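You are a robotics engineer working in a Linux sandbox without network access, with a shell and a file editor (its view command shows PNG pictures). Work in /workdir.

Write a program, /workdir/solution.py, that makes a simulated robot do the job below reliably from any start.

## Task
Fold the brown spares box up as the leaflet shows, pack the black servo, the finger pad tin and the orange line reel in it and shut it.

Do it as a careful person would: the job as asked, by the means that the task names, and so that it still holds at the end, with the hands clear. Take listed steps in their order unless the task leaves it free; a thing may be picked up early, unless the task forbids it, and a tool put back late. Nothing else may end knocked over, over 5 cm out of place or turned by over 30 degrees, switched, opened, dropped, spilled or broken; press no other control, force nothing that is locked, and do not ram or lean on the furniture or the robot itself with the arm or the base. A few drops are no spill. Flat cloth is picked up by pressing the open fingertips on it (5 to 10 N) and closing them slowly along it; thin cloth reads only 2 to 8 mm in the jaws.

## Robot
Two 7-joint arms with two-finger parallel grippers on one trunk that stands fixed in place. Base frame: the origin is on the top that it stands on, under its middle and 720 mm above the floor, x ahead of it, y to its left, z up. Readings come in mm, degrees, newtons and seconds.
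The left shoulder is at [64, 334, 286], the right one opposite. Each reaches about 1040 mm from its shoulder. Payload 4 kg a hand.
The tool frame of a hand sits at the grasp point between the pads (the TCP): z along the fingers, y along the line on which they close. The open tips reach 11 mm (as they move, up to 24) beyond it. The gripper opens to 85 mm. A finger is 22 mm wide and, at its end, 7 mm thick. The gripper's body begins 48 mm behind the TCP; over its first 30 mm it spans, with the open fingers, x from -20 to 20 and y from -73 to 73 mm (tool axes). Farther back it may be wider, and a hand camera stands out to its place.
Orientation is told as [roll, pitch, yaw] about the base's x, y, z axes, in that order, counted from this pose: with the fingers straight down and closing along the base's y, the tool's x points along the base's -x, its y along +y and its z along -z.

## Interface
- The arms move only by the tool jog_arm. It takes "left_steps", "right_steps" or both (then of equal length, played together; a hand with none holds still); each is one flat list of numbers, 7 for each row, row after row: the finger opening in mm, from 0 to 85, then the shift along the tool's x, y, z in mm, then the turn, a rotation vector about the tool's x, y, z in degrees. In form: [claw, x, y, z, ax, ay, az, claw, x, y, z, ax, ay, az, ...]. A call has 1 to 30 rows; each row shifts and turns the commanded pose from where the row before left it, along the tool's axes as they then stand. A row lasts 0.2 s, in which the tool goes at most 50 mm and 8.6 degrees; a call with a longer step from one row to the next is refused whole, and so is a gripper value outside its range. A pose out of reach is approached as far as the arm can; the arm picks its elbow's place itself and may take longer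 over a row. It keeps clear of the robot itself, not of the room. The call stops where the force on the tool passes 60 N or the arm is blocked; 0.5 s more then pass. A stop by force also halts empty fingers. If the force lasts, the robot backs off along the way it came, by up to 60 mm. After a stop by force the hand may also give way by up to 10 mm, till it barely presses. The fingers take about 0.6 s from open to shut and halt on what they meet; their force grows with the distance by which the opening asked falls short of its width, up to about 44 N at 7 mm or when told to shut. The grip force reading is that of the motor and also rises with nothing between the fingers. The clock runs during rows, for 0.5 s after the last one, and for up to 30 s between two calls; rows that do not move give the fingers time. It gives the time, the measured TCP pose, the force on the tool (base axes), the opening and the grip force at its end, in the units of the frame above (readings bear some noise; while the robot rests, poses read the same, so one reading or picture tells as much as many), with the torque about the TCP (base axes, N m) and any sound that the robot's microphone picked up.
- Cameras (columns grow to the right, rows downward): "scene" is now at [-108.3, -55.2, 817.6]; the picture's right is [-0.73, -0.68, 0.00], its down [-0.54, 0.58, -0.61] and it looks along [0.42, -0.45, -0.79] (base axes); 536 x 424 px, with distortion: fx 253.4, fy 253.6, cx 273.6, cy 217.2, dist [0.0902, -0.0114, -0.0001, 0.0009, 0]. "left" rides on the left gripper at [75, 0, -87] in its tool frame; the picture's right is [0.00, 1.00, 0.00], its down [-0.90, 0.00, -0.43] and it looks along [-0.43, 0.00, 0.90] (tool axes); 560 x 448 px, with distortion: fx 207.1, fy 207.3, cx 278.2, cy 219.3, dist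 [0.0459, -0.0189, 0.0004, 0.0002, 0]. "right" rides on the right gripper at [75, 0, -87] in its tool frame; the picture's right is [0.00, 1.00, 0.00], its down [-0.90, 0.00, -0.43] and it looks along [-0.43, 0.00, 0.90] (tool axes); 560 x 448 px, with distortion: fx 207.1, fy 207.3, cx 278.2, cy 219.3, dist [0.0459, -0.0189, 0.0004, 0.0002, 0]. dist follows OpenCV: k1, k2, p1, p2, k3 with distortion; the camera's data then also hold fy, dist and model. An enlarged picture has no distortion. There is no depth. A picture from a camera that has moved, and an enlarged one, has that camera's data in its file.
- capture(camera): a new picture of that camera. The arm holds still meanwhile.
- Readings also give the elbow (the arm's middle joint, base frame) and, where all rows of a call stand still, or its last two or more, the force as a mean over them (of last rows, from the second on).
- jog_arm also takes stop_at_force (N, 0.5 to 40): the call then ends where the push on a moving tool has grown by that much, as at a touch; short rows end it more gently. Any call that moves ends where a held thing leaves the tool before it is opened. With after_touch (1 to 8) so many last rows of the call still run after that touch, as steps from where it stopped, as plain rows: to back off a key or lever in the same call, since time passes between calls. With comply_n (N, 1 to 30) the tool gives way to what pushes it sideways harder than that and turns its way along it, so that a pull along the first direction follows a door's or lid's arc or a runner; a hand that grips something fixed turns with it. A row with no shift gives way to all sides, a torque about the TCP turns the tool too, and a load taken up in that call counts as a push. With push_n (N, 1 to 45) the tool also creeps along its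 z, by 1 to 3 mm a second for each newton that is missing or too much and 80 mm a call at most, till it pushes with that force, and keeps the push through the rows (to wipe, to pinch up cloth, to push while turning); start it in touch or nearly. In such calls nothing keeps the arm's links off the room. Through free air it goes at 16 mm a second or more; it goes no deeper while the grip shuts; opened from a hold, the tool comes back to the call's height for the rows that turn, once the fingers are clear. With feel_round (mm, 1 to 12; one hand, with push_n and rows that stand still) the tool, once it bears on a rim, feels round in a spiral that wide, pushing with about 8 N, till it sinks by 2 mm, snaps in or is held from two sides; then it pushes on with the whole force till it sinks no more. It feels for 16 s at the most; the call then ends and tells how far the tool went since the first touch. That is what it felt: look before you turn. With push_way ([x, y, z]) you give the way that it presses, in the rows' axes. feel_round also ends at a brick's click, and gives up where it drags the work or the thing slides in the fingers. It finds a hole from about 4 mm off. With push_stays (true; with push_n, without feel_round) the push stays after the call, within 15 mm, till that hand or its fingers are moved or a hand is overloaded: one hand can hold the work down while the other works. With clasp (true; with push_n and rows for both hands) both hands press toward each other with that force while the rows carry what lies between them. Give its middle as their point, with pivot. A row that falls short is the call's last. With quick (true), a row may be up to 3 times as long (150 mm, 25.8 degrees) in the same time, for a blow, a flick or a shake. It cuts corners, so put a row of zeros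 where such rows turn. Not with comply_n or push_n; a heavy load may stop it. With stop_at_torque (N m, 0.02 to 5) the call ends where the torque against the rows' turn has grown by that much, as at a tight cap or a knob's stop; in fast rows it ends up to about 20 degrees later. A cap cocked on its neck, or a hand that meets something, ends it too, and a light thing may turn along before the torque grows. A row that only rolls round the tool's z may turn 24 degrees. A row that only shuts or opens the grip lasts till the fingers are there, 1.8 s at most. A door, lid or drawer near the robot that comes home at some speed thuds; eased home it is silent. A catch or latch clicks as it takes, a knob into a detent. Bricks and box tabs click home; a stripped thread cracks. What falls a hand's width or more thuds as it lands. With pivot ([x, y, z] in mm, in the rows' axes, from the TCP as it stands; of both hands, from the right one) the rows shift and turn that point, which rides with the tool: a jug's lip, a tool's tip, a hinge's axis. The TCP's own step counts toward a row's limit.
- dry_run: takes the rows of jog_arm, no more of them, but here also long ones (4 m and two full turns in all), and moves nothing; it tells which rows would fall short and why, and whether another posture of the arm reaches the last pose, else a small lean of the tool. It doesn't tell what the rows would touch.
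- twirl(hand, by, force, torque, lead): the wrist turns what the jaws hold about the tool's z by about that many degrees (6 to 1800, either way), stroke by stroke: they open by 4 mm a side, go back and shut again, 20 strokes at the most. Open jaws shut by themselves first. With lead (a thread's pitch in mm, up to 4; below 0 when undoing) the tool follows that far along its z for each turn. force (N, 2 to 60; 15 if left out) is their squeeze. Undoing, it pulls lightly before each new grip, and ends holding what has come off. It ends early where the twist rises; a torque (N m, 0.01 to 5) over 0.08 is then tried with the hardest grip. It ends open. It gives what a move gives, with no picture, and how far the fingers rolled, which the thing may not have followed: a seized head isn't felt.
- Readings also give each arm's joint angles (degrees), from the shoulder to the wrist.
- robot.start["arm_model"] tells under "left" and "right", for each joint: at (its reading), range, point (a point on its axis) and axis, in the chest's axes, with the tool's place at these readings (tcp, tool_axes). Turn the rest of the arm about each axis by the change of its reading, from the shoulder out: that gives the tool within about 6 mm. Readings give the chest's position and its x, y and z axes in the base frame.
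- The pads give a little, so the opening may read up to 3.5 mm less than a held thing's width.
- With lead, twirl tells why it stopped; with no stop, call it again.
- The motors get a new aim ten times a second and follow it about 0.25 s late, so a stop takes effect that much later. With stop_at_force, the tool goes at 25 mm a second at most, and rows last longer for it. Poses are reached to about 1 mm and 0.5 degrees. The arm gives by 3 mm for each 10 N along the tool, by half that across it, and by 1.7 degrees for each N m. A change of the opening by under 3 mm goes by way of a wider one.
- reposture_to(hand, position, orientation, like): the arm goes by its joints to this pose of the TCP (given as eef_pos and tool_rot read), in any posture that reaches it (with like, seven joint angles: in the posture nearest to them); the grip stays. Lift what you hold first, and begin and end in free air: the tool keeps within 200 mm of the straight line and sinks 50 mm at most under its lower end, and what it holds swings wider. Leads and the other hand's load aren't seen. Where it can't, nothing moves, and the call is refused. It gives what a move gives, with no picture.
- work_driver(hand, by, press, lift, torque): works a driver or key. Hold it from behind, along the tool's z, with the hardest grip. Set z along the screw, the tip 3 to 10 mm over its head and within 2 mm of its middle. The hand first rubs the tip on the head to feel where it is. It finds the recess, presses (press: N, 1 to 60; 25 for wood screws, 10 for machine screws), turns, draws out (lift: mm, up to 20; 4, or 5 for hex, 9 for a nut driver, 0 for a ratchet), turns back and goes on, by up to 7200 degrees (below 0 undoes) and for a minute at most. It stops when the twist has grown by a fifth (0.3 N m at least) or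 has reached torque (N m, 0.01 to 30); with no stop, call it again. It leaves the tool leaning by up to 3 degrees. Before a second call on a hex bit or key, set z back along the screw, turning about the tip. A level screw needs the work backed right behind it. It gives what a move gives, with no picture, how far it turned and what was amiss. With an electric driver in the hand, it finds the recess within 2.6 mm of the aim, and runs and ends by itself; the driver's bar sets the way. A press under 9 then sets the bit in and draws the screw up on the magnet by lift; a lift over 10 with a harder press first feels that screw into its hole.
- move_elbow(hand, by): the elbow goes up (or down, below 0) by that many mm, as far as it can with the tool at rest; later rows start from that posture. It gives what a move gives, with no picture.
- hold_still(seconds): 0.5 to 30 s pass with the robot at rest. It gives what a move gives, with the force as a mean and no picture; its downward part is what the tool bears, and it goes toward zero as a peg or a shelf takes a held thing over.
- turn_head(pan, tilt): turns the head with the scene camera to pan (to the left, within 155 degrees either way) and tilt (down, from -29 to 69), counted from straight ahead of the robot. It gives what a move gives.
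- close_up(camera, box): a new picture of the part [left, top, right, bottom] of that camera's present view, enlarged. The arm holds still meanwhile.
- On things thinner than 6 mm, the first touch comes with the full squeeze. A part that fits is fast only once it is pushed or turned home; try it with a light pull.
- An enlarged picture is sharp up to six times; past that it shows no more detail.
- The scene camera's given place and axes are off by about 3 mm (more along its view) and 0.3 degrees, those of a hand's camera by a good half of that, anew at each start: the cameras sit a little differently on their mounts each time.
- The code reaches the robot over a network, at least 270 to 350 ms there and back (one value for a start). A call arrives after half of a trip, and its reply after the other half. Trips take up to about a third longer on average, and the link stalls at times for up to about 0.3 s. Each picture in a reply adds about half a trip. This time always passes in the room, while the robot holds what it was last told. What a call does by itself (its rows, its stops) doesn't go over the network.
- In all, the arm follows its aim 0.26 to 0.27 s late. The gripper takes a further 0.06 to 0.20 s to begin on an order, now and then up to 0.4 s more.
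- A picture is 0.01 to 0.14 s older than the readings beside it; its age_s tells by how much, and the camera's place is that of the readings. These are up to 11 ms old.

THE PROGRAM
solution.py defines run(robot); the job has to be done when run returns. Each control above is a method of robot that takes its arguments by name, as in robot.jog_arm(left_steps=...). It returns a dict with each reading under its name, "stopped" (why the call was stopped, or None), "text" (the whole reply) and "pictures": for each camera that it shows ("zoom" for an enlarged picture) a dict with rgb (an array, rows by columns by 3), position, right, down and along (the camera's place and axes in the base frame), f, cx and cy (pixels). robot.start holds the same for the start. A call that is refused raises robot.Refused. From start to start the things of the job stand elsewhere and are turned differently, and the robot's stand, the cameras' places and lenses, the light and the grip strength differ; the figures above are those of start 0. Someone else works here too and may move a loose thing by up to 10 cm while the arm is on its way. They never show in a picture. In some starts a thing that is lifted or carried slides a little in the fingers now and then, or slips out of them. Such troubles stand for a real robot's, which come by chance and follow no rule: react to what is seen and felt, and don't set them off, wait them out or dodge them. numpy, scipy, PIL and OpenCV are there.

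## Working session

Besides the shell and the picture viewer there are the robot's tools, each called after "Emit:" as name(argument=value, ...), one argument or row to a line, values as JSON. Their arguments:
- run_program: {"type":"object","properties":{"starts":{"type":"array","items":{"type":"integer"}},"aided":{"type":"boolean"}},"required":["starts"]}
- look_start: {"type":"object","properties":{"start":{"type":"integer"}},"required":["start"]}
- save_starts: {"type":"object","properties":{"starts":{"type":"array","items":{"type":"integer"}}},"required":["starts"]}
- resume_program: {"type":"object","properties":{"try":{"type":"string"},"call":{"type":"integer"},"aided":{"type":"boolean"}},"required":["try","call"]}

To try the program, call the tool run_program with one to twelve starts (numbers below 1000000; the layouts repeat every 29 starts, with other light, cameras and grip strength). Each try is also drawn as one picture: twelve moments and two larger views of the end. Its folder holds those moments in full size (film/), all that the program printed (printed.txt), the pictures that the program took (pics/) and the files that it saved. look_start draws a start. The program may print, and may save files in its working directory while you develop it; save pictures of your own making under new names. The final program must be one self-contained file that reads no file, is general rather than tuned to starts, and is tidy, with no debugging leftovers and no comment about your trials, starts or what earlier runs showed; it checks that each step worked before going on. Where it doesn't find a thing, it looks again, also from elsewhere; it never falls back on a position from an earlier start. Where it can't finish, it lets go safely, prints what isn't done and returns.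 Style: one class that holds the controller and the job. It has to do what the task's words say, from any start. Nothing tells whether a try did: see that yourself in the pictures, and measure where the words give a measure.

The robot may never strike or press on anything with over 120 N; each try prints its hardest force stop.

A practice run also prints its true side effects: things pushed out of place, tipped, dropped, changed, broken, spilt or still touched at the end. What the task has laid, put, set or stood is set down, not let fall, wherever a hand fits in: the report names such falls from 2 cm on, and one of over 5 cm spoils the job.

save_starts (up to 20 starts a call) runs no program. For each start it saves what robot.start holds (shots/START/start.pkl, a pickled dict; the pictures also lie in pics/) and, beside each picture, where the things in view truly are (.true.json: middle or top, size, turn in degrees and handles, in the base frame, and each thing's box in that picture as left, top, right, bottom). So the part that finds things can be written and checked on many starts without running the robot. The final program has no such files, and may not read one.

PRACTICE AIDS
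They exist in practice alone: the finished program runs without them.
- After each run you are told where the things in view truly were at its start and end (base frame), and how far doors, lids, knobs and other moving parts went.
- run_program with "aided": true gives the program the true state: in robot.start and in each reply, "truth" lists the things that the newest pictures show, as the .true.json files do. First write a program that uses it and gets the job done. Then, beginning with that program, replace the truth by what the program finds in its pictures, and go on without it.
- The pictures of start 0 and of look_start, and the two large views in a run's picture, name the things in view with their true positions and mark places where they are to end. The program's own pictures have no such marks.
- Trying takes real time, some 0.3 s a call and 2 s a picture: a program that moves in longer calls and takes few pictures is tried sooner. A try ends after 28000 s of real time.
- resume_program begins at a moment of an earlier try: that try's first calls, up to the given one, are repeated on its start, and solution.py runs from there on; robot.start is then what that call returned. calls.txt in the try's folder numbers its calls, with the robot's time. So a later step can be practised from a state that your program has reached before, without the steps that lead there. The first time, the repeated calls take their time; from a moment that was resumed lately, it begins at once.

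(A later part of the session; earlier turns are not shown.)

```bash
cd /workdir; cat src/h_fold.py
```

```text
    # ------------------------------------------------------------------ folding

    def posed(self, p, R, step=45.0):
        """The aim for a tool pose that is given in the box frame."""
        return Aim(self.place[0] + self.place[1] @ p, self.place[1] @ R, 0.0, step)

    def take_up(self, name):
        """Chooses how to do a step here, brings both hands over it and looks where the box now is.

        Gives the pushing hand, the holding hand, and the push and the hold in the box frame.
        """
        step = self.step_for(name, self.done)
        for _ in range(3):
            score, hand, i, j = self.rate_step(step, self.place, 0.0)
            if score < 0:
                raise Setback(f"the hands cannot both reach the {name}")
            push, hold = ({key: value[k] for key, value in ways.items() if key != "width"}
                          for ways, k in ((step["push"], i), (step["hold"], j)))
            goals = {hand: (push["p"][0], push["R"][0]), OTHER[hand]: (hold["p"][0] + HOVER * Z, hold["R"][0])}
            self.bring({h: self.posed(*pose) for h, pose in goals.items()})
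            self.find_box(HANDS)
            if all(np.linalg.norm(self.posed(*pose).p - self.aim[h].p) < 14 for h, pose in goals.items()):
                self.expect(name)
                return hand, OTHER[hand], push, hold
        raise Setback("the box did not stay where it was seen")

    def expect(self, name):
        """Sets the guesses for the next look: the step has worked, has got part of the way, or has done nothing."""
        now, before, after = self.guesses[0], self.angles_after(self.done), self.angles_after(self.done + [name])
        changed = {panel: (before.get(panel, 0), angle) for panel, angle in after.items() if before.get(panel) != angle}
        self.guesses = [{**now, **{panel: a + share * (b - a) for panel, (a, b) in changed.items()}} for share in (1, .52, 0)]

    def pry(self, hand, held, crease, R, out, depth, angle, squeeze):
        """Sets the fingertips against a flap's edge and lifts it by friction; corrects the crease by what is felt."""
        holder = OTHER[hand]

        def at(r, z, force, step=45):
            return self.loaded(hand, Aim(crease + r * out + z * Z, R), force, step)

        self.must_move({holder: self.press(holder, held, 38),
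                        hand: [at(depth + 11, 8, 0 * Z, 25), at(depth + 9, 0, 6 * Z, 4)]})
        for _ in range(3):
            if self.force(hand)[2] > 3:
                break
            crease[2] -= 2
            self.must_move({hand: [at(depth + 9, 0, 6 * Z, 4)]})
        self.note("down", hand, holder)
        level = self.pose(hand)[0][2] - crease[2]
        brace = self.loaded(holder, held, 38 * Z - .6 * squeeze * out, 3)
        for _ in range(3):
            self.must_move({hand: [at(depth, 0, 5 * Z + out, 4), at(depth, 0, 4 * Z + squeeze * out, 3)],
                            holder: [self.aim[holder]] * 3 + [brace]})
            self.note("push", hand, holder)
            crease += (dot(self.pose(hand)[0] - crease, out) - depth) * out
            if dot(self.force(hand), out) > .55 * squeeze:
                break
        else:
            raise Setback("the card's edge was not felt")
        crease[2] += level
        way = []
        for a in np.radians(np.arange(0, angle + 1, 3)):
            radial, across = np.cos(a) * out + np.sin(a) * Z, np.sin(a) * out - np.cos(a) * Z
            way.append(at(depth * np.cos(a), depth * np.sin(a), squeeze * radial + min(24 * a, 5) * across))
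        self.must_move({hand: way})
        self.note("pried", hand, holder)

    def fold_flap(self, name):
        """Pries a side, a wing or the flap up, gets behind its edge and pushes it right over, as it springs half back."""
        hand, holder, push, hold = self.take_up(name)
        most, dwell = next(value for key, value in OVERBEND.items() if name.endswith(key))
        held, depth = self.posed(hold["p"][0], hold["R"][0]), push["depth"]
        out = self.place[1] @ vec(*PANELS[name][2], 0)
        spot, R = self.posed(push["spot"], push["R"][0])[:2]
        crease = spot + self.tip_offset(R, out)

        def at(r, z, force=0 * Z, speed=45):
            return self.loaded(hand, Aim(crease + r * out + z * Z, R), force, speed)

        self.pry(hand, held, crease, R, out, depth, 36, 18)
        way = [at(depth + 6, .55 * depth, speed=8), at(depth + 6, 3, speed=12), at(depth - 2, 2, 12 * out, 4)]
        for a in np.radians(np.arange(20, 91, 7)):
            way.append(at(depth * np.cos(a), 2 + min(depth * (np.sin(a) - .26), depth - 17), max(12 - 5 * a, 6) * out))
        self.must_move({hand: way, holder: [self.loaded(holder, held, 38 * Z - 5 * out, 2)]})
        self.note("upright", hand, holder)
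        way, radius = [], depth - 12
        for a in np.radians(np.linspace(100, most - 3, 6)):
            force = np.interp(a, np.radians((132, 150)), (6, 20)) if "side" in name else 6
            way.append(at(radius * np.cos(a) + 1.5 * np.sin(a), radius * np.sin(a) + 1.5 - 1.5 * np.cos(a),
                          force * (np.sin(a) * out - np.cos(a) * Z), 8))
        for _ in range(4):
            self.must_move({hand: way})
            corner = self.pose(hand)[0] - crease - 1.5 * Z
            reached = np.degrees(np.arctan2(corner[2], dot(corner, out))) % 360 + 2.3
            self.note(f"over {reached:.1f}", hand, holder)
            if reached > most - 2 or self.force(hand)[2] > 38:
                break
            way = [self.shifted(hand, -min(1.1 * (most - reached), 6) * Z, 4)]
        if dwell:
            self.must_move({hand: [self.aim[hand]] * dwell})
        self.lift_off(hand, holder)

    def sweep_ear(self, name):
        """Sweeps an ear right round, comes back, and nudges its side upright again."""
        hand, holder, push, hold = self.take_up(name)
        way = [self.posed(*pose) for pose in zip(push["path"], push["turns"])]
        self.must_move({holder: self.press(holder, self.posed(hold["p"][0], hold["R"][0]), 30),
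                        hand: [way[0]._replace(step=15)] + way[1:] + way[-1:] * 10})
        self.note("swept", hand, holder)
        wall, out = self.posed(push["p"][-1], push["R"][-1], 20), np.sign(PANELS[name][1][0]) * self.place[1][:, 0]
        self.must_move({hand: way[-2:5:-1] + way[4:0:-3] + [wall._replace(p=wall.p + 20 * out), self.loaded(hand, wall, 6 * out, 6)]})
        self.note("nudged", hand, holder)
        self.must_move({hand: [wall._replace(p=wall.p + 16 * out, step=10)]})
        self.lift_off(hand, holder)

    def roll_front(self, name):
        """Rolls the front strip over the ears, pushes its end home from inside and presses its tabs into their slots."""
        hand, holder, push, hold = self.take_up(name)
        held, out = self.posed(hold["p"][0], hold["R"][0]), -self.place[1][:, 1]
        spot, R = self.posed(push["spot"], push["R"][0])[:2]
        crease = spot + 149 * out + self.tip_offset(R, out)

        def at(y, z, force=0 * Z, speed=45):
            return self.loaded(hand, Aim(crease - (149 + y) * out + z * Z, R), force, speed)

        self.pry(hand, held, crease, R, out, 50.2, PRY, 14)
        self.must_move({hand: [at(-205, 28, speed=8), at(-205, 1, speed=12)],
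                        holder: [self.loaded(holder, held, 38 * Z - 4 * out, 2)]})
        self.note("seat", hand, holder)
        self.must_move({hand: [at(y, z, f * out, 6) for y, z, f in (
            (-198, 1, 10), (-195, 7, 10), (-188, 20, 8), (-168, 48, 5), (-140, 66, 4), (-110, 71, 3), (-82, 67, 2))]})
        self.note("rolled", hand, holder)
        self.must_move({hand: [at(y, z, f * out + g * Z, 5) for y, z, f, g in (
            (-70, 60, 2, 3), (-66, 52, 1, 8), (-72, 64, 1, 2), (-60, 57, 2, 4), (-48, 52, 1, 5), (-42, 46, 0, 5))]})
        self.note("over", hand, holder)
        self.must_move({hand: [at(-39, 36, 4 * Z, 5), at(-41, 22, 4 * Z - 2 * out, 5)]})
        inside = self.place[1] @ push["R"][-1]
        base, stood = crease - 149 * out - self.tip_offset(R, out) + self.tip_offset(inside, -out), self.pose(holder)[0]

        def home(*marks):
            """Pushes outward through these marks of y, z, push and weight; gives how far the fingers are from the middle."""
            self.must_move({hand: [self.loaded(hand, Aim(base - y * out + z * Z, inside), g * Z - f * out, 4) for y, z, f, g in marks],
                            holder: [self.loaded(holder, held, 46 * Z + .5 * marks[-1][2] * out, 3)]})
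            self.note(f"home {marks[-1]}", hand, holder)
            return dot(self.pose(hand)[0] - base - self.pose(holder)[0] + stood, out)

        for _ in range(4):
            home((-63, 12, 2, 2), (-63, CARD, 2, 4))
            home((-71, CARD, 6, 2), (-73, CARD, 14, 1))
            far = home((-76, CARD + 1, 24, 0), (-80, 8, 26, -5))
            if far < 83:
                continue
            home((-88, 20, 10, -3))
            home((-89, 20, 18, 0), (-89, 6, 18, 8))
            home((-88, 6, 5, 0))
            top = Aim(crease - 56 * out + 52 * Z - self.tip_offset(R, out) + self.tip_offset(R), R)
            within = Aim(base + 68 * out + 9 * Z, inside, 0, 8)
            self.must_move({hand: [within, within._replace(p=within.p + 55 * Z, step=20), top._replace(p=top.p + 12 * Z, step=20),
                                   self.loaded(hand, top, 26 * Z)], holder: [self.loaded(holder, held, 38 * Z, 3)]})
            self.note("top", hand, holder)
            if self.clicks > 1 or self.force(hand)[2] < 12:
                break
            self.must_move({hand: [top._replace(p=top.p + 12 * Z, step=10), within._replace(p=within.p + 55 * Z - 15 * out, step=20),
                                   within._replace(p=within.p - 15 * out, step=15)]})
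        self.lift_off(hand, holder)

    def crease_back(self, name):
        """Raises the lid by a wing and holds it up for a while, so that it will bend at the foot of the back wall."""
        hand, holder, push, hold = self.take_up(name)
        way = [self.posed(*pose, 16) for pose in zip(push["path"], push["turns"])]
        self.must_move({holder: self.press(holder, self.posed(hold["p"][0], hold["R"][0]), 28),
                        hand: [way[0]._replace(p=way[0].p + 60 * Z, width=36)] * 2 + [way[0]._replace(width=36)]})
        self.pinch(hand)
        self.must_move({hand: way[1:7] + way[6:7] * 10})
        self.note("raised", hand)
        self.must_move({hand: way[7:]})
        self.pinch(hand, 30)
        self.note("let go", hand)
        self.lift_off(hand, holder)

    def shut_lid(self, name):
        """One hand brings the lid over from behind and clamps it; the other bends the flap in behind the front wall."""
        hand, holder, push, hold = self.take_up(name)
        back = self.place[1][:, 1]
        behind, clamp = ([self.posed(*pose, 16) for pose in zip(push[part], push[part + " turns"])] for part in ("behind", "clamp"))
        stop, guide = (self.posed(hold["p"][k], hold["R"][k], 20) for k in (0, -1))

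        def off(aim, shift, step=20):
            return aim._replace(p=aim.p + shift, step=step)

        def tuck(away, step=5):
            return self.loaded(holder, off(guide, -away * back), -2 * back, step)

        self.must_move({hand: [aim._replace(step=40) for aim in behind[:2]],
                        holder: [off(stop, 35 * Z - 12 * back), off(stop, -10 * back), off(stop, 0 * Z, 5)]})
        self.note("behind", hand, holder)
        self.must_move({hand: behind[2:8]})
        self.note("raise", hand, holder)
        self.must_move({hand: behind[8:]})
        self.note("raise", hand, holder)
        self.must_move({hand: [self.loaded(hand, clamp[0], force * Z) for force in (6, 28)]})
        self.note("clamp", hand, holder)
        self.must_move({holder: [self.loaded(holder, stop, -7 * back, 2)]})
        self.note("feel", holder)
        felt = np.clip(dot(self.pose(holder)[0] - stop.p, back), -5, 5)
        guide = off(guide, felt * back)
        self.must_move({holder: [off(stop, -35 * back), off(guide, -50 * back, 30), tuck(20, 10)]})
        self.note("tuck 20", holder)
        self.must_move({holder: [tuck(0, 4)]})
        self.note("tuck 0", holder)
        self.must_move({hand: [self.loaded(hand, aim, 28 * Z) for aim in clamp[1:] for _ in range(2)],
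                        holder: [tuck(0)] * 3 + [tuck(9, 1.5), tuck(25)]})
        self.note("lower", hand, holder)
        top = off(guide, 22 * back - 3 * Z)
        self.must_move({holder: [off(guide, -25 * back + 35 * Z), off(top, 38 * Z), self.loaded(holder, top, 12 * Z)]})
        self.note("press", hand, holder)
        self.must_move({holder: [self.aim[holder]] * 10})
        self.lift_off(hand, holder)

    def fold(self, name):
        """Does a step, and looks whether the card stays as it should."""
        moves = {"front wall": self.roll_front, "back wall": self.crease_back, "lid": self.shut_lid}
        moves.get(name, self.sweep_ear if "ear" in name else self.fold_flap)(name)
        before, (worked, partly, _) = self.as_slide(self.place), self.guesses
        self.find_box(HANDS)
        self.note("done " + name)
        if "ear" in name and self.angles[name] > 0:
            dragged = self.travel(before, self.as_slide(self.place)) > 22
            self.guesses = [partly if dragged else worked]
            self.angles[name] = self.guesses[0][name]
        if self.angles[name] < next(angle for key, angle in LEAST_ANGLE.items() if name.endswith(key)):
            raise Setback(f"the {name} did not stay folded")
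        if name == "front wall" and self.clicks < 2:
            self.clicks += 1
            raise Setback("the tabs were not heard to click home")
        self.done.append(name)
        self.guesses = [self.angles_after(self.done)]
        self.angles = {**self.guesses[0], name: self.angles[name]}
```

```bash
cd /workdir; cat src/i_job.py; cat src/f_carry.py; cat dev/devjob.py; cat dev/e20.py dev/e22.py; cat dev/mk.sh
```

```text
    # ------------------------------------------------------------------ the job

    def limber_up(self):
        """Lifts the hands over the leaflet's height, unwinds the wrists and takes the elbows away from the back wall."""
        ways = {}
        for hand, sign in zip(HANDS, (-1, 1)):
            (p, R, *_), shoulder, elbow = self.aim[hand], self.shoulder[hand], vec(*self.reply[hand + "_elbow"])
            p, roll = vec(*p[:2], max(p[2], LEAFLET[3] + 80)), sign * self.reply[hand + "_joint angles"][6]
            away = -np.sign(np.cross(elbow - shoulder, (*self.table[1, :2], 0))[2])
            swing = turn(Z, away * np.clip((PEGS + 70 - self.table_gaps(elbow)[1]) / 5, 0, 10))
            ways[hand] = [Aim(p, R), Aim(shoulder + swing @ (p - shoulder), swing @ turn(Z, np.clip(roll, -90, 90) - roll) @ R)]
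        self.move(ways)
        for _ in range(2):
            self.raise_elbows()

    def survey(self):
        """Finds the table, the leaflet, the blank and the things."""
        if self.table is None:
            views = [self.view(picture) for picture in self.robot.start["pictures"].values()]
            self.find_table(views)
            self.limber_up()
            views += self.look("scene")
        else:
            views = self.look(*HANDS)
            for side in (-300, 300):
                self.face(vec(350, side, 0))
                views += self.look("scene")
        self.find_table(views)
        self.find_leaflet(views)
        views = [self.crop(view) for view in views]
        _, q, _, agreed = self.fit_box(views, self.search_box(views), {}, 4, 1)
        if agreed < .8:
            raise Setback("the blank was not seen")
        self.place = self.from_slide(q)
        self.seek_items(views)

    def work(self):
        """Does all that is left to do."""
        if self.place is None:
            self.survey()
        else:
            self.face(self.place[0])
            self.find_box(("scene", *HANDS))
            if len(self.items) < len(ITEMS):
                self.seek_items(self.look("scene", *HANDS))
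        plan = self.plan_work(self.as_slide(self.place), self.done, len(self.scores) + 9000)
        if plan is None:
            raise Setback("no place was found where both hands reach the card")
        unpacked = sum("back wall" not in names for _, names in itertools.takewhile(lambda leg: "back wall" not in leg[1], plan)) + 1
        for k, (path, names) in enumerate(plan):
            self.slide_to(path[-1], names, [later for later, _ in plan[k + 1:unpacked]])
            for name in names:
                if name == "back wall":
                    self.pack()
                self.fold(name)

    def let_go(self):
        """Sets down what is carried, opens a pinch and lifts the hands that are low, the higher one first."""
        if self.carrying and self.grips():
            self.set_down(27.0)
        self.carrying = None
        if self.pinching:
            self.pinch(self.pinching, 30)
        low = sorted((hand for hand in HANDS if self.pose(hand)[0][2] < 95), key=lambda hand: -self.pose(hand)[0][2])
        if low:
            self.lift_off(*low)

    def withdraw(self):
        """Takes both hands away from the box."""
        for hand in HANDS:
            self.bring({hand: self.aside(hand, self.aim[OTHER[hand]], Aim(self.place[0] + 60 * Z, DOWN))})

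    def attempt(self, action):
        """Carries out an action; gives what went wrong, or None."""
        try:
            action()
        except (Setback, self.robot.Refused) as error:
            self.note(f"setback: {error}")
            return str(error)

    def run(self):
        for _ in range(14):
            trouble = self.attempt(self.work)
            self.attempt(self.let_go)
            if not trouble:
                break
        if self.place is not None:
            self.attempt(self.withdraw)
        if trouble:
            left = [name for names in STAGES for name in names if name not in self.done]
            loose = [name for name in ITEMS if not self.is_packed(name)]
            print(f"Not finished, as {trouble}. Not folded: {', '.join(left) or 'nothing'}. Not packed: {', '.join(loose) or 'nothing'}.")
        else:
            print("The box is folded, packed and shut.")

    # ------------------------------------------------------------------ carrying the things

    def grip_poses(self, name, centres, headings, lean):
        """Tool poses that hold a thing which stands at these places, and their clearances by hand."""
        R = turn(Z, headings + 180.0) @ turn(Y, lean) @ DOWN
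        tilt = np.radians(abs(lean))
        p = centres + (5 + 9 * np.cos(tilt) + 11 * np.sin(tilt)) * Z - 12 * R[..., 2]
        width = ITEMS[name][0] + 16
        balls = self.hand_balls(p, R, width)
        near = self.card_gap((balls - self.place[0]) @ self.place[1], self.angles)
        for other, (centre, _) in self.items.items():
            if other != name:
                away = np.linalg.norm((balls[:, :2] - centre)[..., :2], axis=-1).min(1)
                near = np.minimum(near, away - ITEMS[other][1] - 13)
        gaps = {}
        for hand in HANDS:
            shape, ease = self.arm_shape(hand, p[:, None] + np.outer((0, 75), Z), R[:, None], width)
            gaps[hand] = np.minimum(np.minimum(ease, self.room_gap(hand, shape)).min(1), 2 * near + 8)
        return p, R, gaps

    def plan_carry(self, name, spots, costs):
        """The best hand to take a thing and set it on one of these spots, with both poses and where it ends; or None."""
        centre, yaw = self.items[name]
        headings = yaw + np.arange(0, 360, 180 if name == SERVO else 20)
        spot, heading = np.array(list(itertools.product(range(len(spots)), np.arange(0, 360, 30 if len(spots) > 1 else 10)))).T
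        best = (0.0, None)
        for lean in (0.0, 15.0, -15.0, 30.0, -30.0):
            p, R, take = self.grip_poses(name, centre, headings, lean)
            q, Q, leave = self.grip_poses(name, spots[spot], heading, lean)
            for hand in HANDS:
                there = (np.linalg.norm(p + 75 * Z - self.aim[hand].p, axis=1) < 60) & (self.twists(R, self.aim[hand].R) < 12)
                takes = np.minimum(take[hand], 30) + 12 * there * (take[hand] > 5)
                i = np.argmax(takes)
                swing = np.abs(wrap(heading - headings[i])) / 60
                worths = np.minimum(leave[hand], 30) + takes[i] - costs[spot] - swing - (lean / 8) ** 2 + 100
                j = np.argmax(worths * (leave[hand] > 0))
                if min(take[hand][i], leave[hand][j]) > 0 and worths[j] > best[0]:
                    best = (worths[j], (hand, Aim(p[i], R[i]), Aim(q[j], Q[j]), (spots[spot[j]], yaw + heading[j] - headings[i])))
        return best[1]

    @staticmethod
    def twists(R, other):
        """The angles between tool axes."""
        return np.degrees(np.arccos(np.clip(((R * other).sum((-1, -2)) - 1) / 2, -1, 1)))

    def carry(self, name, spots, costs):
        """Takes a thing and sets it on the best of these spots; tells whether a hand reaches both."""
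        hand = None
        for _ in range(5):
            plan = self.plan_carry(name, spots, costs)
            if plan is None:
                return False
            take, leave, end = plan[1:]
            above = Aim(take.p + 75 * Z, take.R, 80)
            if hand == plan[0] and np.linalg.norm(above.p - self.aim[hand].p) < 30 and self.twists(above.R, self.aim[hand].R) < 25:
                break
            hand = plan[0]
            self.bring({hand: above})
            views = self.look(hand)
            if not self.find_item(name, views):
                del self.items[name]
                self.seek_items(views + self.look("scene"))
                hand = None
        else:
            raise Setback(f"the {name} did not stay where it was seen")
        self.must_move({hand: [above, take._replace(width=80, step=25)]})
        self.carrying = hand, name
        del self.items[name]
        self.must_move({hand: [take._replace(width=ITEMS[name][0] - 11)]})
        self.check_grip()
        self.must_move({hand: [self.shifted(hand, 75 * Z, 25)]})
        self.bring({hand: Aim(leave.p + 75 * Z, leave.R, self.aim[hand].width)})
        self.check_grip()
        self.set_down(leave.p[2])
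        self.items[name] = end
        if not self.find_item(name, self.look(hand)):
            del self.items[name]
            raise Setback(f"the {name} was not seen where it was set down")
        return True

    def grips(self):
        hand, name = self.carrying
        return self.reply[hand + "_gripper_width"] > self.aim[hand].width + 2

    def check_grip(self):
        if not self.grips():
            raise Setback(f"the {self.carrying[1]} is not in the hand")

    def set_down(self, height):
        """Lowers what is carried till it is felt to stand, with the TCP about at that height, and lets go."""
        hand, name = self.carrying
        self.move({hand: [self.shifted(hand, (height + 18 - self.aim[hand].p[2]) * Z, 25)]})
        self.move({hand: [self.shifted(hand, -26 * Z, 2.5)]}, stop_at_force=4)
        self.note("set down", hand)
        self.move({hand: [self.aim[hand]._replace(width=ITEMS[name][0] + 16)]})
        self.carrying = None
        self.lift_off(hand)

    def room_for(self, points, paths):
        """How far points on the table are from where the flat blank goes on these slide paths."""
        origin, axes = self.from_slide(np.concatenate(paths))
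        local = np.einsum("kij,nki->nkj", axes, points[:, None] - origin)[..., :2]
        return np.linalg.norm(local - np.clip(local, (-141, -200), (141, 371)), axis=-1).min(1)

    def park(self, name, paths):
        """Sets a thing on a free spot of the table, off these slide paths."""
        spots = self.table_grid(0.0, 30.0).reshape(-1, 3)
        spots = spots[(self.table_gaps(spots).min(-1) > 55) & (self.leaflet_gap(spots) > 80) & (self.trunk_gap(spots) > 70)]
        for other, (centre, _) in self.items.items():
            spots = spots[np.linalg.norm(spots - centre, axis=1) > (105 if other != name else 0)]
        room = self.room_for(spots, paths)
        far = np.linalg.norm(spots - paths[-1][-1] * (1, 1, 0), axis=1) + np.linalg.norm(spots - self.items[name][0], axis=1) / 2
        costs = np.maximum(110 - room, 0) / 3 + far / 40
        order = [k for k in np.argsort(costs) if room[k] > 78][:240:3]
        if not order or not self.carry(name, spots[order], costs[order]):
            raise Setback(f"no free spot was found for the {name}")

    def clear_way(self, paths, later):
        """Takes the loose things off these slide paths and, where it can, off the later ones too."""
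        for name in ITEMS:
            if not self.is_packed(name) and self.room_for(self.items[name][0][None], paths)[0] < 64:
                for count in range(len(later), -1, -1):
                    try:
                        self.park(name, paths + later[:count])
                        break
                    except Setback:
                        if self.carrying or name not in self.items or not count:
                            raise

    def is_packed(self, name):
        inside = name in self.items and np.abs((self.items[name][0] - self.place[0]) @ self.place[1]).max() < 66
        return inside and "front wall" in self.done

    def pack(self):
        """Sets the things in the box; one that no hand can bring there at once is first set down nearer."""
        for name in ITEMS:
            for _ in range(3):
                spot = self.place[0] + self.place[1] @ PACKED[name]
                if not self.is_packed(name) and not self.carry(name, spot[None], np.zeros(1)):
                    self.park(name, [self.as_slide(self.place)[None]])
            if not self.is_packed(name):
                raise Setback(f"the {name} is not in the box")
        self.face(self.place[0])
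        views = self.look("scene", *HANDS)
        for name in (SERVO, REEL):
            if self.spot_item(name, views) and not self.is_packed(name):
                raise Setback(f"the {name} did not stay in the box")


import builtins, time, pickle, traceback, os
np.set_printoptions(precision=1, suppress=True, linewidth=220)
_log = open('log.txt', 'w')
def print(*a): builtins.print(*a, file=_log, flush=True)
SHORT = lambda n: ''.join(w[0] for w in n.split()).upper() if ' ' in n else n
OVERRIDE = False


class Dev(BoxJob):
    def __init__(self, robot):
        self.T = {}; self.ncall = 0; self.npic = 0
        if 'STATE' in globals():
            import base64
            sts = [pickle.loads(base64.b64decode(s)) for s in STATE]
            self.which = which = int(np.argmin([sum(np.linalg.norm(s['aim'][h][0] - robot.start[h + '_eef_pos']) for h in HANDS) for s in sts]))
            self.__dict__.update(sts[which]); self.which = which; self.fails = 0; self.robot = robot; self.reply = robot.start
            self.aim = {h: Aim(*x) for h, x in self.aim.items()}; self.steps, self.scores, self.shaped = {}, {}, (None, None)
            self.npic = 0
        else:
            BoxJob.__init__(self, robot)
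        self.fake = 'Fake' in str(type(robot)); self.cpu = time.process_time()
        self.upd(robot.start)

    def state(self):
        return {k: ({h: tuple(x) for h, x in v.items()} if k == 'aim' else v) for k, v in self.__dict__.items() if k not in ('robot', 'reply', 'steps', 'scores', 'shaped', 'shots')}

    def upd(self, r):
        new = {t['name'].replace('brown spares box', '').strip() or 'box': t for t in r.get('truth', []) or []}
        self.T.update(new)
        if 'box' in new:
            b = new['box']; o = vec(*b['centre'][:2], 0); yaw = b['yaw']; t = new.get('lid flap')
            if 'inside' in new: o = vec(*new['inside']['top'][:2], 0) + 2 * turn(Z, yaw)[:, 1] * -1
            if t and 'lid' in self.T and 'back wall' in self.T and abs(self.T['lid']['now']) < 3 and abs(self.T['back wall']['now']) < 3:
                d = vec(*t['pivot']) - o; yaw += wrap(np.degrees(np.arctan2(d[1], d[0])) - 90 - yaw)
            self.tp = o, turn(Z, yaw)

    def call(self, name, **a):
        before = self.reply
        if not self.fake:
            with open('states.pkl', 'ab') as f: pickle.dump((self.ncall, self.state()), f)
        r = BoxJob.call(self, name, **a)
        keep = lambda d: {k: v for k, v in d.items() if k not in ('pictures', 'truth', 'arm_model')}
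        if name in ('jog_arm', 'move_elbow') and not self.fake:
            with open('calls.pkl', 'ab') as f: pickle.dump((name, a, keep(before), keep(r)), f)
        self.upd(r); self.ncall += 1
        if self.fake and 'left_steps' in a and hasattr(self, 'inside'): self.clicks = 2
        if name == 'capture':
            p = r['pictures'][a['camera']]
            self.shots = getattr(self, 'shots', [])[-7:] + [({**p, 'rgb': cv2.imencode('.png', p['rgb'])[1]}, keep(self.reply))]
        if r.get('stopped'): print(self.ncall, 'STOP', name, r['stopped'][:110])
        for k in r:
            if 'leant' in k or 'touch' in k: print(self.ncall, 'KEY', k, r[k])
        if name == 'move_elbow': print('  elbow', a['hand'], round(a['by']), before[a['hand'] + '_joint angles'][2], r[a['hand'] + '_joint angles'][2])
        return r

    def log_look(self, kind, n, state, *args):
        with open('looks.pkl', 'ab') as f: pickle.dump((self.ncall, kind, self.shots[-n:], state, args, dict(self.T), getattr(self, 'tp', None)), f)

    def truths(self):
        t = self.T['leaflet']; self.leaflet = (vec(*t['centre'][:2], 0), turn(Z, t['yaw']))
        self.place = self.tp
        for n in ITEMS:
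            if n in self.T: self.items[n] = (vec(*self.T[n]['centre'][:2], self.T[n]['foot_top_z'][0]), self.T[n]['yaw'])

    def survey(self):
        if self.fake:
            self.find_table([self.view(p) for p in self.robot.start['pictures'].values()]); self.truths()
            self.limber_up(); return
        BoxJob.survey(self)
        print(self.ncall, self.reply['time'], 'survey', self.as_slide(self.place), self.leaflet[0], {SHORT(n): v[0][:2] for n, v in self.items.items()})
        if 'leaflet' in self.T: print('   leaflet error', self.leaflet[0][:2] - self.T['leaflet']['centre'][:2], round(wrap(heading_of(self.leaflet[1]) - self.T['leaflet']['yaw']), 1))

    def look(self, *cameras):
        return [] if self.fake else BoxJob.look(self, *cameras)

    def find_box(self, cameras):
        if self.fake:
            self.guesses = self.guesses[:1]; self.angles = dict(self.guesses[0]); self.reply['time'] += .6 * len(cameras); return
        was, n, state = self.as_slide(self.place), self.ncall, pickle.loads(pickle.dumps(self.state()))
        try:
            BoxJob.find_box(self, cameras)
        finally:
            self.log_look('box', len(cameras) + (self.ncall - n > len(cameras)), state, cameras)
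        s = f"{self.ncall} {self.reply['time']:.0f}   box {self.as_slide(self.place)} moved {self.travel(was, self.as_slide(self.place)):.1f}" + ' WIDE' * (self.ncall - n > len(cameras))
        if hasattr(self, 'tp'):
            e = (self.place[0] - self.tp[0]) @ self.tp[1]; a = wrap(heading_of(self.place[1]) - heading_of(self.tp[1]))
            off = {k: (round(v), round(self.T[k]['now'])) for k, v in self.angles.items() if k in self.T and abs(v - self.T[k]['now']) > 7}
            s += f" err {e[:2]} {a:.1f} " + ' '.join(f'{SHORT(k)}{v[0]}/{v[1]}' for k, v in off.items())
            if OVERRIDE and (np.linalg.norm(e) > 7 or abs(a) > 2.5): self.place = self.tp; s += ' OVERRIDDEN'
        else: s += ' ' + ' '.join(f'{SHORT(k)}{v:.0f}' for k, v in self.angles.items() if abs(v - state['angles'].get(k, 0)) > 3)
        print(s)

    def spot_item(self, name, views):
        return False if self.fake else BoxJob.spot_item(self, name, views)

    def find_item(self, name, views):
        if self.fake: return True
        state = pickle.loads(pickle.dumps(self.state())); ok = BoxJob.find_item(self, name, views); self.log_look('item', 1, state, name)
        s = f"{self.ncall} {self.reply['time']:.0f}   {name} " + (f"{self.items[name][0]} {self.items[name][1]:.0f}" if ok else 'NOT SEEN')
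        if ok and name in self.T: s += f" err {self.items[name][0][:2] - self.T[name]['centre'][:2]} {wrap(2 * (self.items[name][1] - self.T[name]['yaw'])) / 2 * (name == SERVO):.0f} tilt {self.T[name]['tilt']}"
        print(s); return ok

    def bring(self, goals):
        try: BoxJob.bring(self, goals)
        except Setback as e:
            if 'free way' in str(e):
                with open('brings.pkl', 'ab') as f: pickle.dump((self.state(), {h: tuple(g) for h, g in goals.items()}), f)
            raise

    def pry(self, *a):
        if not self.fake: BoxJob.pry(self, *a)

    def grips(self):
        return self.fake or BoxJob.grips(self)

    def raise_elbows(self):
        if not self.fake: BoxJob.raise_elbows(self)

    def plan_work(self, now, done, effort):
        if self.fake and not done and os.path.exists('plan.pkl') and not getattr(self, 'fails', 0): plan = pickle.load(open('plan.pkl', 'rb'))
        else: plan = BoxJob.plan_work(self, now, done, effort)
        if self.fake and not done: pickle.dump(plan, open('plan.pkl', 'wb'))
        if len(done) == len(self.done): print(self.ncall, 'PLAN', *[f"{p[-1].round().astype(int).tolist()}{','.join(map(SHORT, n))}" for p, n in plan or []], f'cpu {time.process_time() - self.cpu:.0f}')
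        return plan

    def carry(self, name, spots, costs):
        print(self.ncall, f"{self.reply['time']:.0f} CARRY", name, self.items[name][0][:2], len(spots))
        ok = BoxJob.carry(self, name, spots, costs)
        if self.fake or not ok: print('   ->', ok and self.items[name][0][:2])
        return ok

    def slide(self, hand, p, R):
        print(self.ncall, f"{self.reply['time']:.0f} SLIDE", hand, len(p), 'at', (p[0] - self.place[0]) @ self.place[1], 'z', R[0][:, 2] @ self.place[1])
        return BoxJob.slide(self, hand, p, R)

    def take_up(self, name, *a):
        self.inside = 1; r = BoxJob.take_up(self, name, *a); hand, _, push, hold = r
        lean = lambda R: np.degrees(np.arcsin(-R[:2, 2])).round().astype(int).tolist()
        hd = lambda R: round(heading_of(R))
        print(self.ncall, f"{self.reply['time']:.0f} STEP", SHORT(name), round(self.rate_step(self.step_for(name, self.done), self.place)[0]), hand, 'at', push['p'][0, :2].round(), hd(push['R'][0]), lean(push['R'][0]), 'hold', hold['p'][0, :2].round(), hd(hold['R'][0]), lean(hold['R'][0]))
        return r

    def ang(self):
        now = {k: round(v['now']) for k, v in self.T.items() if 'now' in v}; was = getattr(self, 'was', {})
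        ch = {k: v for k, v in now.items() if abs(v - was.get(k, 0)) > (1 if 'lid' not in k else 0)}; self.was = {**was, **ch}
        return ' '.join(f"{SHORT(k)}{v}" for k, v in ch.items())

    def note(self, tag, *hands):
        if self.place is None or self.fake and 'setback' not in tag: return print(self.ncall, tag) if 'setback' in tag else None
        o, B = self.place; to, tB = getattr(self, 'tp', self.place)
        s = f"{self.reply['time']:.0f}   . {tag}:"
        for h in hands[:getattr(self, 'nh', 2)]:
            p, R = self.pose(h); tip = p + self.reach(np.clip(self.reply[h + '_gripper_width'], 0, 85)) * R[:, 2]
            s += f" {h[0]} tip{(tip - o) @ B} e{np.round((p - self.aim[h].p) @ B).astype(int)} F{np.round(self.force(h) @ B).astype(int)}"
            if self.aim[h].width: s += f" w{self.reply[h + '_gripper_width']}/{self.reply[h + '_grip_force']}"
        tilt = self.T.get('box', {}).get('tilt')
        print(self.ncall, s, '|', self.ang(), *(['| box', np.round((to - o) @ B)[:2], round(np.degrees(np.arcsin((B.T @ tB)[1, 0])), 1), tilt or ''] if np.linalg.norm(to - o) > 4 or abs((B.T @ tB)[1, 0]) > .025 or tilt else []), self.reply.get('heard') or '')

    @staticmethod
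    def reach(width):
        return np.sqrt(57.5 ** 2 - (width / 2 - 5.5) ** 2) - 33

    def attempt(self, action):
        def loud():
            try: action()
            except (Setback, self.robot.Refused):
                print('   in', ' < '.join(f.name for f in traceback.extract_tb(__import__('sys').exc_info()[2])[:1:-1])); self.fails = getattr(self, 'fails', 0) + 1; raise
        if getattr(self, 'fails', 0) >= MOST_FAILS and action == self.work: return 'too many setbacks'
        return BoxJob.attempt(self, loud)
MOST_FAILS = 4


def run(robot):
    j = Dev(robot)
    try:
        j.run()
    except Exception:
        print(traceback.format_exc())
    print('END', j.reply['time'], 'cpu', round(time.process_time() - j.cpu), j.done[-1:], j.ang())
    builtins.print('end', j.reply['time'], j.done[-1:], 'setbacks', getattr(j, 'fails', 0))
MOST_FAILS = 4


def run(robot):
    global PRY
    j = Dev(robot)
    PRY = (39, 39, 39)[j.which]
    j.done.append('left back ear'); j.done = list(dict.fromkeys(j.done)); j.guesses = [j.angles_after(j.done)]
    try:
        for _ in range(1):
            if not j.attempt(lambda: j.fold('front wall')): break
            j.attempt(j.let_go)
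    except Exception:
        print(traceback.format_exc())
    print('END', j.reply['time'], j.done[-1:], j.ang())
#!/bin/bash
# mk.sh eN [run call]... : build experiment (with the states saved after those calls of those runs)
cd /workdir; cat src/*.py dev/devjob.py dev/$1.py > solution.py; shift
if [ -n "$1" ]; then python - "$@" >> solution.py <<'P'
import sys,glob,pickle,base64
out=[]
for run,call in zip(sys.argv[1::2],sys.argv[2::2]):
    f=open(sorted(glob.glob(f'/workdir/runs/{run}*'),key=len)[0]+'/states.pkl','rb')
    while 1:
        n,s=pickle.load(f)
        if n==int(call): break
    out.append(base64.b64encode(pickle.dumps(s)))
print('STATE =',repr(out))
P
fi
python -m py_compile solution.py
```

```bash
cd /workdir; cat src/c_plan.py
```

```text
    # ------------------------------------------------------------------ room and clearance

    def posture(self, hand, p, R):
        """The wrist, the elbow and the tool's roll at these tool poses, and how far the arm is inside its joint ranges."""
        shoulder, tool = self.shoulder[hand], R[..., 2]
        wrist = p - WRIST_TO_TCP * tool
        span = wrist - shoulder
        length = np.linalg.norm(span, axis=-1)
        ahead = unit(span * (1, 1, 0))
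        bend = np.clip((UPPER_ARM ** 2 + length ** 2 - FOREARM ** 2) / (2 * UPPER_ARM * length), -1, 1)
        tilt = np.pi / 2 - np.arcsin(span[..., 2] / length) - np.arccos(bend)
        elbow = shoulder + UPPER_ARM * (np.sin(tilt)[..., None] * ahead + np.cos(tilt)[..., None] * Z)
        fore = unit(wrist - elbow)
        hinge = unit(np.cross(fore, tool))
        swing = np.degrees(np.arccos(np.clip(dot(hinge, np.cross(Z, ahead)), -1, 1)))
        pitch = np.degrees(np.arccos(np.clip(dot(fore, tool), -1, 1)))
        roll = np.degrees(np.arctan2(dot(hinge, R[..., 0]), -dot(hinge, R[..., 1])))
        ease = np.minimum.reduce([length - 258, 712 - length, 2 * (112 - pitch), 2 * (pitch - 6), 95 - swing,
                                  165 - np.abs(roll), 3 * (np.degrees(tilt) + 2)])
        return wrist, elbow, roll, ease

    def arm_shape(self, hand, p, R, width=0.0):
        """Balls that fill the arm at these tool poses, and how far it is inside its joint ranges."""
        wrist, elbow, _, ease = self.posture(hand, p, R)
        share = vec(.25, .5, .75, 1)[:, None]
        balls = np.concatenate([self.hand_balls(p, R, width),
                                wrist[..., None, :] + share * (elbow - wrist)[..., None, :],
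                                elbow[..., None, :] + share[:3] * (self.shoulder[hand] - elbow)[..., None, :]], -2)
        return balls, ease

    def leaflet_gap(self, points):
        """Distance of points from the A-shaped leaflet."""
        half, foot, lean, top = LEAFLET
        local = (points - self.leaflet[0]) @ self.leaflet[1]
        y, z = np.abs(local[..., 1] - lean), local[..., 2]
        foot = np.where(local[..., 1] < lean, foot + lean, foot - lean)
        slope = np.hypot(foot, top)
        across = (y * top + (z - top) * foot) / slope
        beyond = np.maximum(((z - top) * top - y * foot) / slope, 0)
        side = np.where(beyond > 0, np.hypot(across, beyond), across)
        end = np.abs(local[..., 0]) - half
        return np.where((side > 0) & (end > 0), np.hypot(side, end), np.maximum(side, end))

    def trunk_gap(self, points):
        """Distance of points from the camera mast and the feet of both arms."""
        gaps = []
        for a, b, radius in self.posts:
            t = np.clip(dot(points - a, b - a) / dot(b - a, b - a), 0, 1)
            gaps.append(np.linalg.norm(points - a - t[..., None] * (b - a), axis=-1) - radius)
        return np.minimum.reduce(gaps)

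    def table_gaps(self, points):
        """Distances of points inside the table's edges; the last edge is the open one at the robot."""
        return self.table[:, 2] - points[..., :2] @ self.table[:, :2].T

    def room_gap(self, hand, balls):
        """Least distance of an arm from the leaflet, the walls, the table top and the trunk.

        Fingertips that work at the table's level also have to be inside its open edge.
        """
        n = len(HAND_BALLS)
        gap = self.leaflet_gap(balls) - self.radii - 8
        gap[..., :n + 4] = np.minimum(gap[..., :n + 4], self.trunk_gap(balls[..., :n + 4, :]) - self.radii[:n + 4])
        gap[..., 4:] = np.minimum(gap[..., 4:], balls[..., 4:, 2] - self.radii[4:])
        keep, edges = np.minimum(self.radii[:, None], self.table_gaps(self.shoulder[hand])[:3] - 40), self.table_gaps(balls)
        edges[..., 1] -= np.clip(1.5 * (balls[..., 2] - 420), 0, PEGS)
        gap[..., 0] = np.minimum(gap[..., 0], np.where(balls[..., 0, 2] < 20, edges[..., 0, 3], 99))
        return np.minimum(gap, (edges[..., :3] - keep).min(-1)).min(-1)

    def ball_gap(self, a, b):
        """Least distance between two sets of arm balls."""
        n = a.shape[-2]
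        square = dot(a, a)[..., :, None] + dot(b, b)[..., None, :] - 2 * a @ np.swapaxes(b, -1, -2)
        return (np.sqrt(np.maximum(square, 0)) - self.radii[:n, None] - self.radii[:n]).min((-1, -2))

    @staticmethod
    def panel_frames(angles):
        """For each panel, the turn and shift that take it from the flat blank to its folded place."""
        frames = {"floor": (np.eye(3), np.zeros(3))}
        for name, (parent, point, out, _) in PANELS.items():
            if parent:
                R0, t0 = frames[parent]
                R, pivot = turn(np.cross((*out, 0), Z), angles.get(name, 0.0)), vec(*point, CARD / 2)
                frames[name] = R0 @ R, t0 + R0 @ (pivot - R @ pivot)
        return frames

    def card_gap(self, balls, angles, skip=()):
        """Least distance of arm balls, given in the box frame, from the panels that stand up."""
        gap = np.full(balls.shape[:-2], 999.0)
        for name, (R, t) in self.panel_frames(angles).items():
            if name not in skip and np.abs(R - np.eye(3)).max() > .05:
                outline = np.array(PANELS[name][3])
                low, high = vec(*outline.min(0), 0), vec(*outline.max(0), CARD)
                local = (balls - t) @ R
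                away = np.linalg.norm(local - np.clip(local, low, high), axis=-1)
                gap = np.minimum(gap, (away - self.radii[:balls.shape[-2]]).min(-1))
        return gap

    @staticmethod
    def hand_balls(p, R, width=0.0):
        local = HAND_BALLS[:, :3] + np.multiply.outer(width, np.outer(BALL_SPREAD, Y))
        return p[..., None, :] + local @ np.swapaxes(R, -1, -2)

    # ------------------------------------------------------------------ ways to hold and to push

    @staticmethod
    def tool_turn(heading, lean):
        """Tool axes with the camera toward heading and the wrist leant along the vector lean, by its length."""
        lean = np.asarray(lean, float)
        tilt = np.radians(np.stack([-lean[..., 1], lean[..., 0], 0 * lean[..., 0]], -1))
        return Rotation.from_rotvec(tilt).as_matrix() @ turn(Z, np.asarray(heading) + 180.0) @ DOWN

    def tool_turns(self, heading, x, y):
        """The same for arrays of headings and of leans toward x and y."""
        heading, x, y = np.broadcast_arrays(heading, x, y)
        return self.tool_turn(heading.ravel(), np.c_[x.ravel(), y.ravel()]).reshape(*heading.shape, 3, 3)

    @staticmethod
    def keyed(keys, **more):
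        """Ways of one hand with the poses that are checked for clearance, picked from its paths."""
        return dict(more, p=np.stack([p[:, k] for (p, _), k in keys], 1), R=np.stack([R[:, k] for (_, R), k in keys], 1))

    @staticmethod
    def tip_offset(R, out=None):
        """From the spot that the shut fingertips touch to the TCP: on a floor, or on an edge that faces out."""
        corners = R @ (TIP * [(1, 1, 1), (1, -1, 1), (-1, 1, 1), (-1, -1, 1)]).T
        offset = -R[..., 2] * TIP[2]
        offset[..., 2] = -corners[..., 2, :].min(-1)
        if out is not None:
            offset = offset - out * (dot(offset, out) + (out @ corners).min(-1))[..., None]
        return offset

    def holds(self, spots, angles, count=260, most=30):
        """A fixed random choice of ways to press on these spots of the card."""
        rng = np.random.default_rng(1)
        n = count * 4
        spot = np.array(spots, float)[rng.integers(len(spots), size=n)]
        way, size = rng.uniform(0, 2 * np.pi, n), most * np.sqrt(rng.uniform(0, 1, n))
        R = self.tool_turn(rng.integers(8, size=n) * 45.0, size[:, None] * np.stack([np.cos(way), np.sin(way)], 1))
        p = spot + self.tip_offset(R)
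        free = np.flatnonzero(self.card_gap(self.hand_balls(p, R), angles) > 5)[:count]
        return dict(spot=spot[free], p=p[free, None], R=R[free, None], cost=(size[free] / 12) ** 2)

    def pair_up(self, push, hold, angles, skip, line=None):
        """A step: its pushes, its holds, and how well each push goes with each hold."""
        if push["R"].ndim == 3:
            push["R"] = np.repeat(push["R"][:, None], push["p"].shape[1], 1)
        pushing = self.hand_balls(push["p"], push["R"], push.get("width", 0))
        holding = self.hand_balls(hold["p"], hold["R"])
        gap = np.array([self.ball_gap(balls, holding).min(1) for balls in pushing])
        gap = np.minimum(gap, 10 + 3 * self.card_gap(pushing, angles, skip).min(1)[:, None])
        cost = push["cost"][:, None] + hold["cost"]
        if line is not None:
            off = np.abs(dot(push["spot"][:, None] - hold["spot"], line))
            gap, cost = np.where(off <= 25, gap, -99), cost + (off / 15) ** 2
        return dict(push=push, hold=hold, gap=gap, cost=cost)

    def flap_step(self, name, angles):
        """Ways to lift a long flap by its edge and to fold it right over."""
        parent, point, out, outline = PANELS[name]
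        point, out = vec(*point, 0), vec(*out, 0)
        along = np.cross(Z, out)
        depth = (np.array(outline) @ out[:2]).max() - point @ out
        stations = np.linspace(-1, 1, 5) * (36 if "wing" in name else 60 if "side" in name else 45)
        station, flip, lean = np.array(list(itertools.product(stations, (0, 180), (-24, -12, 0, 12, 24)))).T
        R = self.tool_turn(np.degrees(np.arctan2(out[1], out[0])) + flip, lean[:, None] * along[:2] + out[:2])
        spot = point + station[:, None] * along
        keys = np.array([(depth + 12) * out + 60 * Z, (depth + 12) * out + Z, -(depth - 9) * out + 8 * Z, -(depth - 12) * out + 75 * Z])
        push = dict(spot=spot, R=R, p=(spot + self.tip_offset(R, out))[:, None] + keys,
                    depth=depth + 0 * lean, cost=(lean / 12) ** 2 + (station / 60) ** 2)
        spots = [point + s * along - d * out + CARD * Z for s in stations for d in (120, 140, 155, 164)]
        return self.pair_up(push, self.holds(spots, angles), angles, [name], along)

    def ear_step(self, name, angles):
        """Ways to sweep an ear round its crease.

        The flat of the fingers turns with the ear and leans back, so that the tips push it low down;
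        pushed higher, it would tip the side in and dig into the card under it.
        """
        side, end = np.sign(PANELS[name][1])
        flip, (outward, endward) = np.repeat((0, 180), 7), np.array(2 * [
            (4, 2), (1, 10), (11, 6), (9, -3), (2, 19), (12, 18), (2, 29)]).T
        ear = np.linspace(-58, 160, 15)
        R = self.tool_turns(flip[:, None] + side * end * np.clip(ear, 5, 55), side * outward[:, None], end * endward[:, None])
        ear = np.radians(ear)[:, None]
        along = np.cos(ear) * end * Y - np.sin(ear) * side * X
        ahead = -np.cos(ear) * side * X - np.sin(ear) * end * Y
        rise = 42 * R[..., 2] / R[..., 2, 2, None] * (1, 1, 0)
        flat, edge = np.abs(dot(R[..., 0], ahead)), np.abs(dot(R[..., 1], ahead))
        lead = TIP[0] * flat + np.maximum(TIP[1] * edge, 19 * edge + dot(rise, ahead)) + CARD / 2
        radius = 42 - dot(rise, along) * np.clip(ear[:, 0] - 1, 0, 1)
        path = vec(side * 91.5, end * 93.3, 5.5) + radius[..., None] * along - lead[..., None] * ahead + self.tip_offset(R)
        nudge = vec(side * 93, end * 72, 28) + self.tip_offset(R[:, 0], side * X)
        push = self.keyed([((path, R), k) for k in (0, 0, 7, 14)] + [((nudge[:, None], R), 0)], path=path, turns=R,
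                          cost=(outward / 9) ** 2 + ((endward - 8) / 9) ** 2)
        push["p"][:, 0] += 62 * Z
        spots = [(x, y, CARD) for x in (-45, 0, 45) for y in (-70, -35, 0, 35, 70)]
        return self.pair_up(push, self.holds(spots, angles), angles, [name, PANELS[name][0]])

    def front_step(self, angles):
        """Ways to lift the front strip, roll it over the ears and push it home from inside."""
        station, flip, lean = np.array(list(itertools.product((-15, 0, 15), (-90, 90), (-21, -14, -7, 0, 7, 14, 21)))).T
        leans = np.repeat(lean, 5)[:, None] * X[:2] + np.outer(np.tile((-1, -1, -1, -1, 4), len(lean)), Y[:2])
        R = self.tool_turn(np.repeat(flip, 5), leans).reshape(-1, 5, 3, 3)
        spot = station[:, None] * X
        keys = vec((0, -222, 60), (0, -222, 1), (0, -52, 56), (0, -52, 20), (0, -76, 8))
        push = dict(spot=spot, R=R, p=spot[:, None] + self.tip_offset(R) + keys, cost=(lean / 9) ** 2)
        spots = [(x, y, CARD) for x in (-30, -15, 0, 15, 30) for y in (60, 75, 86)]
        return self.pair_up(push, self.holds(spots, angles), angles, ["front wall", "wall top", "inner wall"], X)

    def back_step(self, angles):
        """Ways to pinch a wing and to raise the lid by it, which creases the back wall."""
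        side, flip, back = np.array(list(itertools.product((-1, 1), (90, -90), (-8, 4, 16)))).T
        side, flip, back, late = [np.repeat(a, 3) for a in (side, flip, back)] + [np.tile((-16, -4, 8), len(side))]
        wall = np.array([0, 13, 26, 39, 52, 64, 76, 56, 36])
        R = self.tool_turns(flip[:, None], 0, back[:, None] + (late - back)[:, None] * wall / 76)
        wall = np.radians(wall)[:, None]
        R = np.array([turn(np.cos(wall) * Y + np.sin(wall) * Z, -9 * s) for s in side]) @ R
        pads = (96.5 + 180 * np.cos(wall) - 28 * np.sin(wall)) * Y + (1.5 + 180 * np.sin(wall) + 28 * np.cos(wall)) * Z
        path = pads + 83 * side[:, None, None] * X - 11 * R[..., 2], R
        push = self.keyed([(path, k) for k in (0, 0, 3, 6)], path=path[0], turns=R, width=36.0,
                          cost=((back - late - 18) / 12) ** 2 + ((back - 6) / 12) ** 2)
        push["p"][:, 0] += 60 * Z
        hold = self.holds([(x, -60, CARD) for x in (-40, 0, 40)], angles, 120, 24)
        return self.pair_up(push, hold, angles, ["right lid wing", "left lid wing"])

    def lid_step(self, angles):
        """Ways to push the back wall home from behind and to fold the lid over,
        while the other hand backs the front wall and then guides the flap in."""
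        heading, back, aside = np.array([
            (heading, back, aside) for heading in (62, 90, 118, -90) for back in ((10, 18, 26) if heading > 0 else (24,))
            for aside in (-20, -10, 0, 10, 20)]).T
        R = self.tool_turns(heading[:, None], aside[:, None], back[:, None] + np.zeros(len(BEHIND_LID)))
        marks = BEHIND_LID[:, :2] @ (Y, Z) - np.outer(np.tan(np.radians(back)), BEHIND_LID[:, 2])[..., None] * Y
        behind = marks + self.tip_offset(R, Y), R
        R = self.tool_turns(heading[:, None], aside[:, None], vec(24, 14, 4))
        clamp = vec(0, 93, 53) - TIP[2] * R[..., 2] + TIP[1] * np.abs(R[..., 2:, 1]) * Z, R
        keys = [(behind, k) for k in (0, 1, 7, 9, 10)] + [(clamp, 0), (clamp, 2)]
        push = self.keyed(keys, cost=(aside / 11) ** 2 + ((back - 18) / 14) ** 2 + 4 * (np.abs(heading) != 90))
        (push["behind"], push["behind turns"]), (push["clamp"], push["clamp turns"]) = behind, clamp
        heading, aside = np.array(list(itertools.product((-90, 90), (-24, -12, 0, 12, 24)))).T
        R = self.tool_turns(heading[:, None], aside[:, None], np.outer(-22 - 14 * (heading > 0), (1, 0)))
        front = vec((0, -98, 32), (0, -83, 55.5)) + self.tip_offset(R, -Y), R
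        hold = self.keyed([(front, k) for k in (0, 0, 0, 0, 0, 1, 1)], cost=(aside / 14) ** 2 + (heading > 0) * 5)
        return self.pair_up(push, hold, {**angles, "back wall": 0}, ["lid flap", "right lid wing", "left lid wing"])

    def rate_step(self, step, place, enough=-99.0):
        """The best way to do a step with the box at this place: score, pushing hand, push and hold."""
        origin, axes = place
        push, hold = step["push"], step["hold"]
        best = (-99.0, None, None, None)
        for hand in HANDS:
            pushing, ease = self.arm_shape(hand, origin + push["p"] @ axes.T, axes @ push["R"], push.get("width", 0))
            can_push = ease.min(1)
            i = np.flatnonzero(can_push > enough)
            can_push = np.minimum(can_push[i], self.room_gap(hand, pushing[i]).min(1)) if len(i) else i
            if not len(i) or can_push.max() <= enough:
                continue
            holding, ease = self.arm_shape(OTHER[hand], origin + hold["p"] @ axes.T, axes @ hold["R"])
            j = np.flatnonzero(ease.min(1) > enough)
            if not len(j):
                continue
            can_hold = np.minimum(ease[j], self.room_gap(OTHER[hand], holding[j])).min(1)
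            gap = np.minimum(np.minimum(can_push[:, None], can_hold), step["gap"][np.ix_(i, j)])
            cost = step["cost"][np.ix_(i, j)]
            score = np.minimum(gap, 35) - cost
            a, b = np.unravel_index(np.argsort(-score, axis=None)[:24], score.shape)
            apart = np.minimum(self.ball_gap(pushing[i[a]], holding[j[b]]).min(1),
                               self.ball_gap(pushing[i[a], 0], holding[j[b], 0] + HOVER * Z)) - 10
            score = np.minimum(np.minimum(gap[a, b], apart), 35) - cost[a, b]
            k = np.argmax(score)
            if score[k] > best[0]:
                best = (score[k], hand, i[a[k]], j[b[k]])
        return best
```

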